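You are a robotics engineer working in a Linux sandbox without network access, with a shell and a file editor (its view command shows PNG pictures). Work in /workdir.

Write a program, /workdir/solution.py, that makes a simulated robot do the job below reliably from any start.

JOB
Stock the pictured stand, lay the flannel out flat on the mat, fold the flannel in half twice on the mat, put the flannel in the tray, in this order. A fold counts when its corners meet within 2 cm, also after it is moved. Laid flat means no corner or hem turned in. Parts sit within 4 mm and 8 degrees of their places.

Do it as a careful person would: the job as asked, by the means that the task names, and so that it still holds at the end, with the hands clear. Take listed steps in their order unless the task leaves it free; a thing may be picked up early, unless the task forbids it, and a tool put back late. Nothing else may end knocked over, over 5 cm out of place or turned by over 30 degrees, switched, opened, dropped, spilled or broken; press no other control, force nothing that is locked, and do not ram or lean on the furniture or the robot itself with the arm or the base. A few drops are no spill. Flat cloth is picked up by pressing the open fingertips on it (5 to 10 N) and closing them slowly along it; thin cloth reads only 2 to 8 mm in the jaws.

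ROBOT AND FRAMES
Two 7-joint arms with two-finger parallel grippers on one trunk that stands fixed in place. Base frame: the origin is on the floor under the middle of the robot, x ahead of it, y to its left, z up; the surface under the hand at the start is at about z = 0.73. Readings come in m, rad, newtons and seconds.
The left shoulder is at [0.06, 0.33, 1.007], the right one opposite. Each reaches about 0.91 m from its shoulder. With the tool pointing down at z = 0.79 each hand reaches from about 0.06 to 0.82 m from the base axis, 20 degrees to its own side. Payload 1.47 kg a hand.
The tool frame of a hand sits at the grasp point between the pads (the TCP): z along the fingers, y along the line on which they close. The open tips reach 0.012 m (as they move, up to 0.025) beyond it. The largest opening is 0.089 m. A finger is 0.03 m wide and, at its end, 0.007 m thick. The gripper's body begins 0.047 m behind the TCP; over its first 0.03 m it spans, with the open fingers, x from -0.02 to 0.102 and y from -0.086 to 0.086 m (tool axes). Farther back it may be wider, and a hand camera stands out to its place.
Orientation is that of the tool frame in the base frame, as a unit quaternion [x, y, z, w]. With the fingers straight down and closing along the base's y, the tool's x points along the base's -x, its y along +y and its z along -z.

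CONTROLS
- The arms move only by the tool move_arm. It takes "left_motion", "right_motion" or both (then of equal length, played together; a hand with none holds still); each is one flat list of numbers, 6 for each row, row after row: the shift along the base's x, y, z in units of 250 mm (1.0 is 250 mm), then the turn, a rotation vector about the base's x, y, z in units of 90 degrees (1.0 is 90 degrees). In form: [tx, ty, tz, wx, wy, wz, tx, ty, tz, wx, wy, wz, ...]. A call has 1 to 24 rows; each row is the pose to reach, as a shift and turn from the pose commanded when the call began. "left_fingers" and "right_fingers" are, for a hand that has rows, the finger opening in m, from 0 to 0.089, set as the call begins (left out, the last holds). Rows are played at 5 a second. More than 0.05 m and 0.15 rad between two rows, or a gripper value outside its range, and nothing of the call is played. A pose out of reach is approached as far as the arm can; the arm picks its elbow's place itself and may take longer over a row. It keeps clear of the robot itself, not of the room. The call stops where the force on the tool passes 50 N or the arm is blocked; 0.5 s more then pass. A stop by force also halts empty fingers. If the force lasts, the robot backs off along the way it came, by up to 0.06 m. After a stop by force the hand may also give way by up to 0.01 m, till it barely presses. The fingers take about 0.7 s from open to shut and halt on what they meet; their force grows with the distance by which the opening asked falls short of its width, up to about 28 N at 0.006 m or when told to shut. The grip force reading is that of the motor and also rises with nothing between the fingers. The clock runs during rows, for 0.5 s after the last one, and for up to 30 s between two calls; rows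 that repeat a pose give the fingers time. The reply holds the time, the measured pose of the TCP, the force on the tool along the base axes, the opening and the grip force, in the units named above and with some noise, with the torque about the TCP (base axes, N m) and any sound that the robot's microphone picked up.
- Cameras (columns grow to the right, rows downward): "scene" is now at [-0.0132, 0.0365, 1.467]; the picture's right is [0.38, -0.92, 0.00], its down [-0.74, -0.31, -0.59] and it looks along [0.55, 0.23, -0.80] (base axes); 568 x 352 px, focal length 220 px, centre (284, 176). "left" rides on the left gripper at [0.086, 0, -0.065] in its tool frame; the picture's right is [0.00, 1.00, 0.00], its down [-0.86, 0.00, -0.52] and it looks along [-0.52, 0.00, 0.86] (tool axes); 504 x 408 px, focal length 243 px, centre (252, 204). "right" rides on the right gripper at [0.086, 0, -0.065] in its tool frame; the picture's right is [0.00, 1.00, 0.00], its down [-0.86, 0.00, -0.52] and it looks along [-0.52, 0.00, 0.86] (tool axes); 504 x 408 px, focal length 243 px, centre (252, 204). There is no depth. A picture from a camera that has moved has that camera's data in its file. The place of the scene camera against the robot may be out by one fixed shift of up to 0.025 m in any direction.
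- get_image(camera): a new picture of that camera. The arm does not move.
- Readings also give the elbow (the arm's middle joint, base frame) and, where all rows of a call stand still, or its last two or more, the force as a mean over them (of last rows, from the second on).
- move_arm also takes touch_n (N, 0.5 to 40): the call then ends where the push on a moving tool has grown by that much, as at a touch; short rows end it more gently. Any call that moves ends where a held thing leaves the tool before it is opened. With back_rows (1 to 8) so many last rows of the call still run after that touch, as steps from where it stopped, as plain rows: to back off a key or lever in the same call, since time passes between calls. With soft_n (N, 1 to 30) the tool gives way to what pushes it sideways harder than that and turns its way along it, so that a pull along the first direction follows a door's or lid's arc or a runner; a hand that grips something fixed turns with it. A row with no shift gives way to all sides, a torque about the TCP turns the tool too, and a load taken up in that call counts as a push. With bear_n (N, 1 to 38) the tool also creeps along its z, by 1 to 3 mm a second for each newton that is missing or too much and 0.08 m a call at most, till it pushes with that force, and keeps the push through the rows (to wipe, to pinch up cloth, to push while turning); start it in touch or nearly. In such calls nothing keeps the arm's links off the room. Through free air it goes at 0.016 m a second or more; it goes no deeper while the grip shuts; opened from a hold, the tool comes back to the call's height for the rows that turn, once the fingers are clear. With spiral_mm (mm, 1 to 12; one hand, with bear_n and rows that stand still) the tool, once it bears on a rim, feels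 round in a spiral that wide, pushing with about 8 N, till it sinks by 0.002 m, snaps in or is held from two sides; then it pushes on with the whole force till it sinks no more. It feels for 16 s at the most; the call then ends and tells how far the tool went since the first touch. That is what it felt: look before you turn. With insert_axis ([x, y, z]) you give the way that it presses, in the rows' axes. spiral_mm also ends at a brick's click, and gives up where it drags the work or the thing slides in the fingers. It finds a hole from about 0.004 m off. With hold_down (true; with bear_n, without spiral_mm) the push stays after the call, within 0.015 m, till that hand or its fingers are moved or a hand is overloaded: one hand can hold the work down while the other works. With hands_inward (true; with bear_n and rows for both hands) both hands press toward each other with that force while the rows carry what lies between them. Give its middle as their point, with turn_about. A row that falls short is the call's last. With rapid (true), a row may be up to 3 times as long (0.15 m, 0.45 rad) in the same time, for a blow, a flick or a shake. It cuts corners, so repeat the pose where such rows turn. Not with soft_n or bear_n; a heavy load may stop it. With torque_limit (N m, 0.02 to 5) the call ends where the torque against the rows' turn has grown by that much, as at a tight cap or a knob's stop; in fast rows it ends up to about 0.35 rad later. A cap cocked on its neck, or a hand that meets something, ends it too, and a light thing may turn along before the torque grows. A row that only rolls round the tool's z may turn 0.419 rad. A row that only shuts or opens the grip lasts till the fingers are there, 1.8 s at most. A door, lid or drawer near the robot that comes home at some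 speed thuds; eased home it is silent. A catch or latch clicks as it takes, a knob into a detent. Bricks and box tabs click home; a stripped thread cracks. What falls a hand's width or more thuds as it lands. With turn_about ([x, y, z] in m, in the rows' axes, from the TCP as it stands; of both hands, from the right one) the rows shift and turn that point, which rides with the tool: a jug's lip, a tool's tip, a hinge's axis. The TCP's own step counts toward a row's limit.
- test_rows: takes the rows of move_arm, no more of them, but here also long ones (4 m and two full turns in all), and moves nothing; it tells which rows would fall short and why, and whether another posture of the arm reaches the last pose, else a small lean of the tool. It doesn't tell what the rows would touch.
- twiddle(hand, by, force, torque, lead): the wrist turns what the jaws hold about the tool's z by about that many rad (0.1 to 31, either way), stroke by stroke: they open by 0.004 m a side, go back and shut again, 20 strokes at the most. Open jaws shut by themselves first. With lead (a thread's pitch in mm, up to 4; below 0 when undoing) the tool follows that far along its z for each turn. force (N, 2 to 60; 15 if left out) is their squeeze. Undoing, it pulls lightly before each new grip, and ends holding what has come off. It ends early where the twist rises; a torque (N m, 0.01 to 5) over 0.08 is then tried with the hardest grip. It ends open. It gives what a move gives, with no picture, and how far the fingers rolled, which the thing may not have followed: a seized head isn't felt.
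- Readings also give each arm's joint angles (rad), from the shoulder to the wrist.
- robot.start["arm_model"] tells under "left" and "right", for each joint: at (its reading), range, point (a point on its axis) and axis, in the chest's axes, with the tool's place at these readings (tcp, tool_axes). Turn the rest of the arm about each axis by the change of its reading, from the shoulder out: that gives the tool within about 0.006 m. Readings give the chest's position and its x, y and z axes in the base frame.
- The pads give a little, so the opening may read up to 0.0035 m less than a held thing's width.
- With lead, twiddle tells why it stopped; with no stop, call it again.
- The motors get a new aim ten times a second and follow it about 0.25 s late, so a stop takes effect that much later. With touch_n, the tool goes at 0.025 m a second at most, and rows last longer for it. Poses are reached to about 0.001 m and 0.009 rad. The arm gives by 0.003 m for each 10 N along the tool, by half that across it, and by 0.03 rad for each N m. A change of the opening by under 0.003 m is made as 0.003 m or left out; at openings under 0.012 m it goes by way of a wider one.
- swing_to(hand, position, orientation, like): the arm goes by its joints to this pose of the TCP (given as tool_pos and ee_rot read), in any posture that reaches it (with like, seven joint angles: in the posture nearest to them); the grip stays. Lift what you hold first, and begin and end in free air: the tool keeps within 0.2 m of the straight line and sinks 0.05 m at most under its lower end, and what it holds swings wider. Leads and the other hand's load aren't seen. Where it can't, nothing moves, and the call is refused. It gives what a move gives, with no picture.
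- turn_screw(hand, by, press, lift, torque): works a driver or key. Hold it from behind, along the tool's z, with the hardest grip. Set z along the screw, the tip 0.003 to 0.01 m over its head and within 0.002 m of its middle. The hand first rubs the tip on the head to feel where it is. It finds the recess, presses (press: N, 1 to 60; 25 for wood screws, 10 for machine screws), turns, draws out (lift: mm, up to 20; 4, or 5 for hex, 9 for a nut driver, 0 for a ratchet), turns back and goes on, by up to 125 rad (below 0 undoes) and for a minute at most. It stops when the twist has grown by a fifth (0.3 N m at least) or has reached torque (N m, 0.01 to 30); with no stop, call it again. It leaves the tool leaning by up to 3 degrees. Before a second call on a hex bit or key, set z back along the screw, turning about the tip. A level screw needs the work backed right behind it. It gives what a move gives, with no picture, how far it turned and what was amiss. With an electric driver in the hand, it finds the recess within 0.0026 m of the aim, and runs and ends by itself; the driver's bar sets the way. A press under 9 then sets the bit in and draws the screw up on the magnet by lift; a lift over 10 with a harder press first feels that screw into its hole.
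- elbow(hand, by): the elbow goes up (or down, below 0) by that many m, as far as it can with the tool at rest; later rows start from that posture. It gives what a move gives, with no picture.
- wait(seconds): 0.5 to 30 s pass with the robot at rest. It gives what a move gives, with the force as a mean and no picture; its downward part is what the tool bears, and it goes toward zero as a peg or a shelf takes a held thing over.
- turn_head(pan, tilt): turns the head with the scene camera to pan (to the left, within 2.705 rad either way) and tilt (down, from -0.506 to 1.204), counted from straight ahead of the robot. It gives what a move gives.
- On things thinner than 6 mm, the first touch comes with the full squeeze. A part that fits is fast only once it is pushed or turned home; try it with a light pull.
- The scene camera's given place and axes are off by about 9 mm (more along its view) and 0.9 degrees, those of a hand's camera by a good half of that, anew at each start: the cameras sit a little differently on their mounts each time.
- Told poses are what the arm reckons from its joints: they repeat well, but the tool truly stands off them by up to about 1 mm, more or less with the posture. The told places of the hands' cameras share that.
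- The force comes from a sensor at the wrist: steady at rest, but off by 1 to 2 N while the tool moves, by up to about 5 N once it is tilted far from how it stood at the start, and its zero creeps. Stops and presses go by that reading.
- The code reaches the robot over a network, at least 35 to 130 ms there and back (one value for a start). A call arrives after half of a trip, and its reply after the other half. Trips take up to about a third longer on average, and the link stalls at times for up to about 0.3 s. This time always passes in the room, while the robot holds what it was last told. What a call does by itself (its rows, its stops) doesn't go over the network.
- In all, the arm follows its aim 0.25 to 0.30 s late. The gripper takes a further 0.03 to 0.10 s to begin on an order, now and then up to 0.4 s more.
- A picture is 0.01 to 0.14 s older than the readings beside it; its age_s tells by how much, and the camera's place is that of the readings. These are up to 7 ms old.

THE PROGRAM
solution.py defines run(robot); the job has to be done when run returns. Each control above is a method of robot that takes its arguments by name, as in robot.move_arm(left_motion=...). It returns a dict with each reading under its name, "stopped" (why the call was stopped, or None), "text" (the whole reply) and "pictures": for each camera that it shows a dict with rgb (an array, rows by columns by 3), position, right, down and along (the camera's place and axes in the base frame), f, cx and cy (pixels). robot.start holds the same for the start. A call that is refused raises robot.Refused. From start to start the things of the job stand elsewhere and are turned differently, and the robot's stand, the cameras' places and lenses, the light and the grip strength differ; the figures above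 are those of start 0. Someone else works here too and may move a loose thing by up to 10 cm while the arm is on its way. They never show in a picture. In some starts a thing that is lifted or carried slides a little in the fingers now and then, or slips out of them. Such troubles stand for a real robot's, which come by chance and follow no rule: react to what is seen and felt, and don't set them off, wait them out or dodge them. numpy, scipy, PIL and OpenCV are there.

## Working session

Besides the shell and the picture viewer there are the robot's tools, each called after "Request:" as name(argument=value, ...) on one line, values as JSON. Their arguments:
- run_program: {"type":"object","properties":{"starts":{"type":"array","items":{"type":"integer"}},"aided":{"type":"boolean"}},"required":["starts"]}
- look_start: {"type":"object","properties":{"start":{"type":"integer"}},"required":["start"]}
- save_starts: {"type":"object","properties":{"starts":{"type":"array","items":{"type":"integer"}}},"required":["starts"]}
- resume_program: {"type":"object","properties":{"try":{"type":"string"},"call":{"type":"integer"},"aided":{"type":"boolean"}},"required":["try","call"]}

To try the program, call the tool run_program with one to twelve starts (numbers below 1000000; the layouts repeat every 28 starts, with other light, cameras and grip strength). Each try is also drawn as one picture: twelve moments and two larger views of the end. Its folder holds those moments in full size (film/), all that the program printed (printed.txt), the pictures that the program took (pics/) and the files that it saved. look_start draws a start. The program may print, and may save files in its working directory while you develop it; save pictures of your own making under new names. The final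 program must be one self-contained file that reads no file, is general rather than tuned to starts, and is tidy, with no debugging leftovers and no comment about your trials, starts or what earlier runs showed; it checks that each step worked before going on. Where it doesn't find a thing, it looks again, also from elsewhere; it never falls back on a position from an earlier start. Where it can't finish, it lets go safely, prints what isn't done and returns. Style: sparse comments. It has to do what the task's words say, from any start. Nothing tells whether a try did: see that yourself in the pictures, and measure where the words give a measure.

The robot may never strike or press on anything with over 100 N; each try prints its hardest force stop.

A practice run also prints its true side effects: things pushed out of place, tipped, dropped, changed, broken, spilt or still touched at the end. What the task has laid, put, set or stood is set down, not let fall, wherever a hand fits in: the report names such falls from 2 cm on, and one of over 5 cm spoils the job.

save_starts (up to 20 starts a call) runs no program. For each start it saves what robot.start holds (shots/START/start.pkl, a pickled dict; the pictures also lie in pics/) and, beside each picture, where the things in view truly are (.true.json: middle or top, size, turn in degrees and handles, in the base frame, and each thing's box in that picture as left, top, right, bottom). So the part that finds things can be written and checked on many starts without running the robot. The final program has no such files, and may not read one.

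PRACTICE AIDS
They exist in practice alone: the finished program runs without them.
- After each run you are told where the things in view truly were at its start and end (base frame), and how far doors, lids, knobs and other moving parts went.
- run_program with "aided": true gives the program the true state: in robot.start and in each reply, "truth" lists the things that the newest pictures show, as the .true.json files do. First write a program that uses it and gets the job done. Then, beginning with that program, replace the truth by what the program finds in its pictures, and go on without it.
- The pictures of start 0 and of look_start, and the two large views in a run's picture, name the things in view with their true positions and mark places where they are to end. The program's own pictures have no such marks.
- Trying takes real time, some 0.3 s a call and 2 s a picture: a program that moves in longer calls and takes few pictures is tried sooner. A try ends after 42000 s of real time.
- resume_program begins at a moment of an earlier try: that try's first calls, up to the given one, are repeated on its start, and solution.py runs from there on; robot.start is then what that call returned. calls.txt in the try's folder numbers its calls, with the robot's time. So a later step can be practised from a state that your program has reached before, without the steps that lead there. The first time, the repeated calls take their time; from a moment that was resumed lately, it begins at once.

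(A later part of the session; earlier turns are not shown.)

```bash
cd /workdir; cat dev/lab_r2.py dev/lab_r2_run.py; cat runs/079_start507/printed.txt; grep -n 'take_up\|close\|poise' runs/083_start593/trace.txt | sed -n '1,200p' | awk -F't=' '{print}' | cut -c1-230 | grep -n 't=6[0-4]' 
```

```text
--
36-- Lab 036: crease (left) pinched + lifted FIRST raises nested arch at hems (excess 12/22/32 mm at z 35/50/50+pitch); right then gathers both layers ~95%. Labs 037-040: variants (exp_l9)
37:- Labs 037-040: pre-arch catches both layers (gap 4.4-4.8) but top layer takes 3 cells (asymmetry ~16 mm); g .052 + arch = jam. Labs 041-044: narrower/less gather, shut at z 7
38-- Labs 041-044 all hold both layers (gap 4.0-6.3); best/symmetric: crease at z .028-.035, right g .042 -> .028, 6 N, rise .009 (tips z 7)
39-- (ctx 6) mat found by colour (find_mat; edges alone were 2-5 cm off with leaflet over it). z~17 curls = standing corner cell, persistent -> stroke outward at z 3.5. 70: run-up over tray rim turned corner under. Elbows wind up (|J3|>1) -> unwind. dev/hist.py run.. = one line per step; dev/flats.py = corner close-ups
40-- run 045 (12 aided, exp_c3, starts 280+layout) launched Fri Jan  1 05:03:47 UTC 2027
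41-- run 045: 4/12 done (294,298,287,301); np.bool crash in let_go x4; fold-1 stall 293,307; tin not found 283; fold 2 one layer 280,304
42:- (ctx 7) fixes after 045 made (no smoothing, undo for fold 2, insets for fold 1, leaflet from survey, inverted tin/block); src_v5. run 046 = resume 045_start283@58 stock only
43-- 047: inverted tin recovery works. run 048 (12 aided; starts 308+layout) launched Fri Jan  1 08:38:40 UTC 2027
44-- 048: 5/12 reached the tray (318 ALL32, 320 16, 324 24, 330 14, 331 9); 310 tray dragged/dropped; 327 gave up; others time cap
45-- (ctx 8) cloth has PLASTIC memory: pinched corners curl (up after a flip pass, down after the next flip); one-sided shear (+30..50 from the heap) halves with each flip pass and ~55% of it ends as layer offset in fold 1. Top layer of packet = far-right corner. -2 mm shift of fold marks hurt (vertex snapping). Fold 2: gaps >=3.6 on both = good; 'undo' useless; stow-like re-hang realigns layers (L4 10-18 mm short after fold 2). tools dev/f1.py f2.py curl.py shear.py
--
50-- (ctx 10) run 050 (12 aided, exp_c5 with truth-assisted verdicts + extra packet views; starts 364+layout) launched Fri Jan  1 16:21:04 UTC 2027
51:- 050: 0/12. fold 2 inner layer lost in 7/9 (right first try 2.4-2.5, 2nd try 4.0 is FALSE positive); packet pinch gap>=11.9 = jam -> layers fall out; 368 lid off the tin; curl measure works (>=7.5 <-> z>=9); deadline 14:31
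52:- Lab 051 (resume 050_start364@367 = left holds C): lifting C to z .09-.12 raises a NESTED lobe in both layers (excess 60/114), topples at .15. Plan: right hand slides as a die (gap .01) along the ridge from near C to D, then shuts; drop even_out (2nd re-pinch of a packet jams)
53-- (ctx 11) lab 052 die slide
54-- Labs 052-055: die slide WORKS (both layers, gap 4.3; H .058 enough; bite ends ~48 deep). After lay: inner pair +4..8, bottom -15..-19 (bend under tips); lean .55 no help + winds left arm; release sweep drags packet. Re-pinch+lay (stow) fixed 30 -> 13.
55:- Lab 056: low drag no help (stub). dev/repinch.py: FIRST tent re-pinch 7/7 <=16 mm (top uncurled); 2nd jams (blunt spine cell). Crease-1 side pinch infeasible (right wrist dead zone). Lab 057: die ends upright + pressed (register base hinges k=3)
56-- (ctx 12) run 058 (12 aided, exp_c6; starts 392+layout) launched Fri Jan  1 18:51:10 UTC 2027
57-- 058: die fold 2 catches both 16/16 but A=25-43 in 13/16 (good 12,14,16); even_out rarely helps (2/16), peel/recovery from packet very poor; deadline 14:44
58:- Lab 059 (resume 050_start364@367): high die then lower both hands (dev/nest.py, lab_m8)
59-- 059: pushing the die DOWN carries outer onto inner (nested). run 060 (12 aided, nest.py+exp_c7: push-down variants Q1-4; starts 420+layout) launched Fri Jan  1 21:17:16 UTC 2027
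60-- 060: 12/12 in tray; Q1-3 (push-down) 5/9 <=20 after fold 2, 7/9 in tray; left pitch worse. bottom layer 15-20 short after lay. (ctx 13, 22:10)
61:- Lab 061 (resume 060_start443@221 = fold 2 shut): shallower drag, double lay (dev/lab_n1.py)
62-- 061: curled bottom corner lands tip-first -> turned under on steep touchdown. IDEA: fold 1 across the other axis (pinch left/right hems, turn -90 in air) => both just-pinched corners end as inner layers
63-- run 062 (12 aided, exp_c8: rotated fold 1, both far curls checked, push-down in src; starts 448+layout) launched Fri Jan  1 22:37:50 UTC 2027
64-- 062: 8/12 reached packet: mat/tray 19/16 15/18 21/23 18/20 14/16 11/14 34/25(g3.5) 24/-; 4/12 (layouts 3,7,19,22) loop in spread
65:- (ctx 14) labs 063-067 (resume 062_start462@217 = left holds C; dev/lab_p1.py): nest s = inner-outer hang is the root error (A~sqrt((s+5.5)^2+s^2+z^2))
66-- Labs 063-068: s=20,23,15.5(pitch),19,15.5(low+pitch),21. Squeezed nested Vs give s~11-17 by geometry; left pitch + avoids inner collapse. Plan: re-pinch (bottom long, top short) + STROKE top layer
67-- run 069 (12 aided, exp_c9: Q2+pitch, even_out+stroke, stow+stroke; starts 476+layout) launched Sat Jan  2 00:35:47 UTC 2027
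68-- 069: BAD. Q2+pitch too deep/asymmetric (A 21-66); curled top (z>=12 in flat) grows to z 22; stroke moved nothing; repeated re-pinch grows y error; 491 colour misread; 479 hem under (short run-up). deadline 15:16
--
71-- 072: mat/tray 14/20 17/17 17/47 20/26 18/25 20/22 11/20 19/25 25/18 42/- 29/-; press_crease useless; stow re-pinch makes top -18; 511,523,515 looped on turned-under NEAR hem (u~33); 529 recovery failed
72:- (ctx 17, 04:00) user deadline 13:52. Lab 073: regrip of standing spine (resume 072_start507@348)
73:- Lab 073: spine flops flat after release; regrip impossible. (uncached resume = 24 min)
74-- Labs 074-077 (4.5 min each): pressed sweep rolls spine (top -13..-22); RISING sweep (arc: d38, gaps 46,35,29,22,12 at z 4,6,14,20,22, lower to 8, shut) stands spine up: hang 132,140,140,142
75-- run 078 (12 aided, exp_c11 no stocking: arc pinch tighten + stow, snagged; starts 532+layout) launched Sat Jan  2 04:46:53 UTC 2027
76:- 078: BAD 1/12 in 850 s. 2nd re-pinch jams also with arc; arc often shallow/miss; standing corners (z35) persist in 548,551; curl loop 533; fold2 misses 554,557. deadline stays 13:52
77-- (ctx 18, 06:30) 536: hands collide when right is flipped at packet. Lab 079: pressed sweep with 20 N (pin lower layers)
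78-- 079: 20 N no better (128,149,149,148). Lab 080: low arc (max z 13)
79:- 080: low arc jams. DECISION: back to pressed sweep d36 (v10), no tighten
80-- (ctx 19) src_v14 = pressed stow, no tighten, no flips at packet. run 081 (12 aided, exp_c12 with stocking, cap 1150; starts 560+layout) launched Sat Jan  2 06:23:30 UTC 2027
81:- 081: 9/12 in tray (A 9,15,27,14,13,18,16,21,13); 581 stock failed (no room to grip block); 566 stow jams x4; 567 L182; 577 fold2 g3.8
82-- (ctx 20) left-gap gate, 40 steps; run 082 = FINAL build unaided 581 launched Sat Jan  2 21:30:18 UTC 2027
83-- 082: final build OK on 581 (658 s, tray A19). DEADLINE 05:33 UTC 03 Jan
84-- src_v17: stagger gate (oblique notch), tray fill gate + redo, open_sides, 60 steps. run 083 (12 aided, exp_c13, first good stow FORCED to redo, cap 1500) launched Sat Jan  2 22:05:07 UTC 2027
85:- 083: BAD 1/12 (2 good ones were forced to redo, 601/613 false rejects). Recoveries rarely converge (ears/hem folds persist); 607 tray turned 90 deg; 593 stow jam. 380 min left at end

ORDER = [2, 1, 0, 3]
def pic(f, tag, hands=('right',)):
    def call():
        for h in hands: f.rig.look(h)
    call.__code__ = call.__code__.replace(co_name='dbg' + tag)
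    call()
def note(f, tag, hands=('right',)):
    pic(f, tag, hands)
    c = corners()[ORDER]; e = np.round((c - f.tips('right')) * 1000).astype(int); r = np.round((c - c[1]) * 1000).astype(int)
    text = ('hang %s y %s' % (-e[:, 2], r[:, 1]) if tag == 'high' else 'x %s y %s z %s A%.0f' % (r[:, 0], r[:, 1], np.round((c[:, 2] - TABLE) * 1000).astype(int), 1000 * max(norm(a - b) for a in c for b in c)))
    builtins.print('%-5s' % tag, 'g%.1f,%.1f' % tuple(1000 * f.rig.gap(h) for h in HANDS), text, flush=True)
def ends(f, h):
    g = f.rig.gap(h); e = f.rig.pose(h).point(grid([0], (-g / 2 - 0.003, g / 2 + 0.003), [tip_reach(g)]))
    e = e[np.argsort(e[:, 0])]
    return '%.0f/%.1f %.0f/%.1f F%.0f' % (e[0, 0] * 1000, (e[0, 2] - TABLE) * 1000, e[1, 0] * 1000, (e[1, 2] - TABLE) * 1000, f.rig.force(h)[2])
class Sweep:
    def __init__(s, f, marks, depth, overlap=0.012):
        s.f, s.rig, s.depth = f, f.rig, depth
        s.pair = {h: p[0] for h, p in f.at_ends(marks, [PACKET._replace(depth=depth, overlap=overlap)] * 2).items()}
        s.pair = {h: p._replace(yaw=wrap(p.yaw, f.rig.aim[h].yaw, PI)) for h, p in s.pair.items()}
        s.inward = s.pair['left'].inward
        s.anchor = {h: p.mark + unit(marks[1] - marks[0]) * side * overlap + s.inward * depth for (h, p), side in zip(s.pair.items(), (1, -1))}
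        s.said = []
    def pose(s, h, gap, z, tilt, slide=0.0):
        """inner finger's inner edge at the anchor, height z"""
        q = Pose((0, 0, 0), s.pair[h].yaw, s.inward * tilt)
        side = np.sign(q.rot.apply([0, 1, 0])[:2] @ s.inward)
        return Pose.by_point(vec(s.anchor[h] + s.inward * slide, z), q.yaw, q.lean, (0, side * gap / 2, tip_reach(gap)))
    def inner_z(s, h):
        q, g = s.rig.aim[h], s.rig.gap(h); side = np.sign(q.rot.apply([0, 1, 0])[:2] @ s.inward)
        return q.point((0, side * g / 2, tip_reach(g)))[2]
    def start(s, gap, tilt, press):
        s.rig.move({h: [s.pose(h, gap, TABLE + 0.05, tilt)] for h in HANDS}, fingers=gap, rest=1)
        s.rig.move({h: [s.pose(h, gap, TABLE + 0.010, tilt)] for h in HANDS}, step=0.012, rest=1)
        if press: s.f.bear(list(HANDS), press)
        s.log('on')
    def to(s, gap, tilt, press, z=None, slide=0.0, look=True):
        s.rig.move({h: [s.pose(h, gap, s.inner_z(h) if z is None else TABLE + z, tilt, slide)] for h in HANDS}, fingers=gap, **({'bear_n': press} if press else {'rest': 1}))
        s.log('g%d' % round(gap * 1000), look)
    def log(s, tag, look=True):
        s.said.append('%s: %s' % (tag, ends(s.f, 'right')))
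        if look: pic(s.f, tag)
    def shut(s, rise=0):
        rig = s.rig
        if rise: rig.move({h: [rig.aim[h].moved(rise * UP)] for h in HANDS}, rest=1)
        rig.stay(HANDS, 1, fingers=0); s.log('shut', False); builtins.print(' | '.join(s.said)); note(s.f, 'shut', HANDS)
        rig.move({h: [Pose.by_point(s.f.tips(h) + 0.02 * UP, s.pair[h].yaw)] for h in HANDS}, step=0.008, rest=1)
        pic(s.f, 'up')
        s.f.holding = dict(s.pair)
def finish(f, depth):
    inward = f.holding['left'].inward
    places = {h: f.tips(h)[:2] for h in HANDS}; yaws = {h: f.rig.aim[h].yaw for h in HANDS}
    def along(path, step=0.022, rest=1):
        f.carry({h: [Stop(places[h] + s * inward, up, yaws[h]) for s, up in path] for h in HANDS}, -inward, step, rest=rest)
    L = SIDE / 2 - depth / 2
    along([(0.12, 0.19), (L + 0.08, 0.19)], rest=2); note(f, 'high')
    path = trailing(L, 0.08, 0.0035)
    along(path[1:2], 0.02, rest=2); along(path[2:], 0.024)
    f.release(-inward); note(f, 'free')
def base(s):
    s.start(s.depth + 0.012, 0.04, 7)
    for g in np.linspace(s.depth + 0.012, 0.012, 5)[1:]: s.to(g, 0.04, 7)
    s.shut()
def low(s, drop=0.0045, press=7, last=0.012):
    s.start(s.depth + 0.012, drop / (s.depth + 0.018), press)
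    for g in np.linspace(s.depth + 0.012, last, 5)[1:]: s.to(g, drop / (g + 0.006), press)
    s.shut()
MARKS = np.array([[0.3057, 0.2437], [0.2923, 0.0757]])
def finish(f, depth):
    inward = f.holding['left'].inward
    f.carry({h: [Stop(f.tips(h)[:2] + 0.06 * inward, 0.19, f.rig.aim[h].yaw)] for h in HANDS}, -inward, 0.022, rest=2); note(f, 'high')
def arc(s):
    d = s.depth
    s.start(d + 0.008, 0.04, 3)
    s.to(d - 0.003, 0.04, 0, 0.006)
    s.to(d - 0.009, 0.04, 0, 0.014)
    s.to(d - 0.016, 0.04, 0, 0.020)
    s.to(0.012, 0.04, 0, 0.022)
    s.to(0.012, 0.04, 0, 0.008)
    s.shut()
def hard(s, press=20, tilt=0.02):
    s.start(s.depth + 0.012, tilt, press)
    for g in np.linspace(s.depth + 0.012, 0.012, 6)[1:]: s.to(g, tilt, press)
    s.shut()
def lowarc(s):
    d = s.depth
    s.start(d + 0.008, 0.04, 3)
    for g, z in ((d - 0.003, 0.006), (d - 0.009, 0.013), (d - 0.016, 0.014), (0.016, 0.011), (0.010, 0.007)): s.to(g, 0.04, 0, z)
    s.shut()
PLAN = {80: (lowarc, 0.038)}
def run(robot):
    rig, bench = lab(robot, '072_start507'); f = Folder(bench); bench.lowest = TABLE + 0.13
    C, D = f.tips('left')[:2], f.tips('right')[:2]; a = unit(D - C)
    f.holding = {'left': Pinch.across('left', C, a, left_of(a), CREASE, 0), 'right': Pinch.across('right', D, -a, left_of(a), LAYERS, 0)}
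    f.release(vec(-1, 0))
    how, depth = PLAN[RUN]
    builtins.print(how.__name__, depth)
    s = Sweep(f, MARKS, depth); how(s); finish(f, depth)
hard 0.036
on: 280/-0.7 337/0.7 F15 | g41: 282/-0.0 331/0.7 F20 | g34: 287/-0.2 329/0.2 F19 | g26: 297/-0.2 333/0.5 F20 | g19: 307/2.5 333/3.3 F5 | g12: 314/3.1 333/3.6 F17 | shut: 317/3.8 331/4.1 F16
shut  g6.3,8.1 x [ -3   0  -6 -14] y [-2  0 -1 -1] z [8 4 2 1] A14
high  g3.6,5.7 hang [128 149 149 148] y [-1  0 -4  6]
98:394:394 travel<hover<poise move_arm t=607.8 {'right_fingers': 0.048} | r [0.3116, 0.0658, 0.8702] F[0.1, 0.2, 0.1] g0.0484/0.0 J[0.8, 0.1, 0.2, 2.2, -0.1, 0.8, 2.5] 
99:395:395 travel<hover<poise move_arm t=609.4 {} | r [0.304, 0.088, 0.8156] F[0.24, 0.29, -0.58] g0.0484/0.0 J[0.9, 0.3, 0.1, 2.2, -0.1, 0.7, 2.8] 
100:397:397 travel<hover<poise move_arm t=612.6 {'left_fingers': 0.048} | l [0.3151, 0.2303, 0.8162] F[-0.12, 0.31, -1.45] g0.048/0.1 J[0.0, -0.5, 0.5, 2.9, 0.3, 0.6, 1.6] 
103:403:403 close<take_together<take_both move_arm t=618.7 {'left_fingers': 0.039, 'right_fingers': 0.039, 'bear_n': 7} | l [0.3223, 0.2303, 0.7553] F[-1.1, 2.6, 7.9] g0.0406/1.4 J[-0.1, -0.1, 0.5, 3.0, 0.2, 0.3, 1.7] | r [0.3112, 0.0
104:404:404 close<take_together<take_both move_arm t=620.0 {'left_fingers': 0.03, 'right_fingers': 0.03, 'bear_n': 7} | l [0.3283, 0.2297, 0.7563] F[-0.6, 1.5, 6.9] g0.0289/0.9 J[-0.1, -0.1, 0.5, 2.9, 0.2, 0.3, 1.7] | r [0.3156, 0.089
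105:405:405 close<take_together<take_both move_arm t=621.4 {'left_fingers': 0.020999999999999998, 'right_fingers': 0.020999999999999998, 'bear_n': 7} | l [0.3317, 0.229, 0.7571] F[-4.6, 0.6, 13.3] g0.0203/3.7 J[-0.1, -0.1, 0.5, 2.9, 0
106:406:406 close<take_together<take_both move_arm t=622.8 {'left_fingers': 0.012, 'right_fingers': 0.012, 'bear_n': 7} | l [0.3358, 0.2281, 0.7575] F[-1.6, 0.0, 7.5] g0.0125/0.8 J[-0.2, -0.1, 0.6, 2.9, 0.1, 0.3, 1.8] | r [0.3225, 0.0
107:407:407 close<take_together<take_both move_arm t=628.4 {'left_fingers': 0.0, 'right_fingers': 0.0} | l [0.3361, 0.2277, 0.7577] F[-1.53, -1.15, 8.22] g0.0074/12.4 J[-0.2, -0.1, 0.6, 2.9, 0.1, 0.3, 1.8] | r [0.3224, 0.0905, 0.7602]
108:409:409 close<take_together<take_both move_arm t=630.3 {} | l [0.3355, 0.2287, 0.7751] F[-0.8, 0.1, -1.2] g0.0043/24.2 J[-0.1, -0.2, 0.5, 2.9, 0.2, 0.4, 1.7] | r [0.3236, 0.087, 0.7743] F[-0.1, 0.4, 0.0] g0.0121/19.4 J[0.9, 0.4, 0
```

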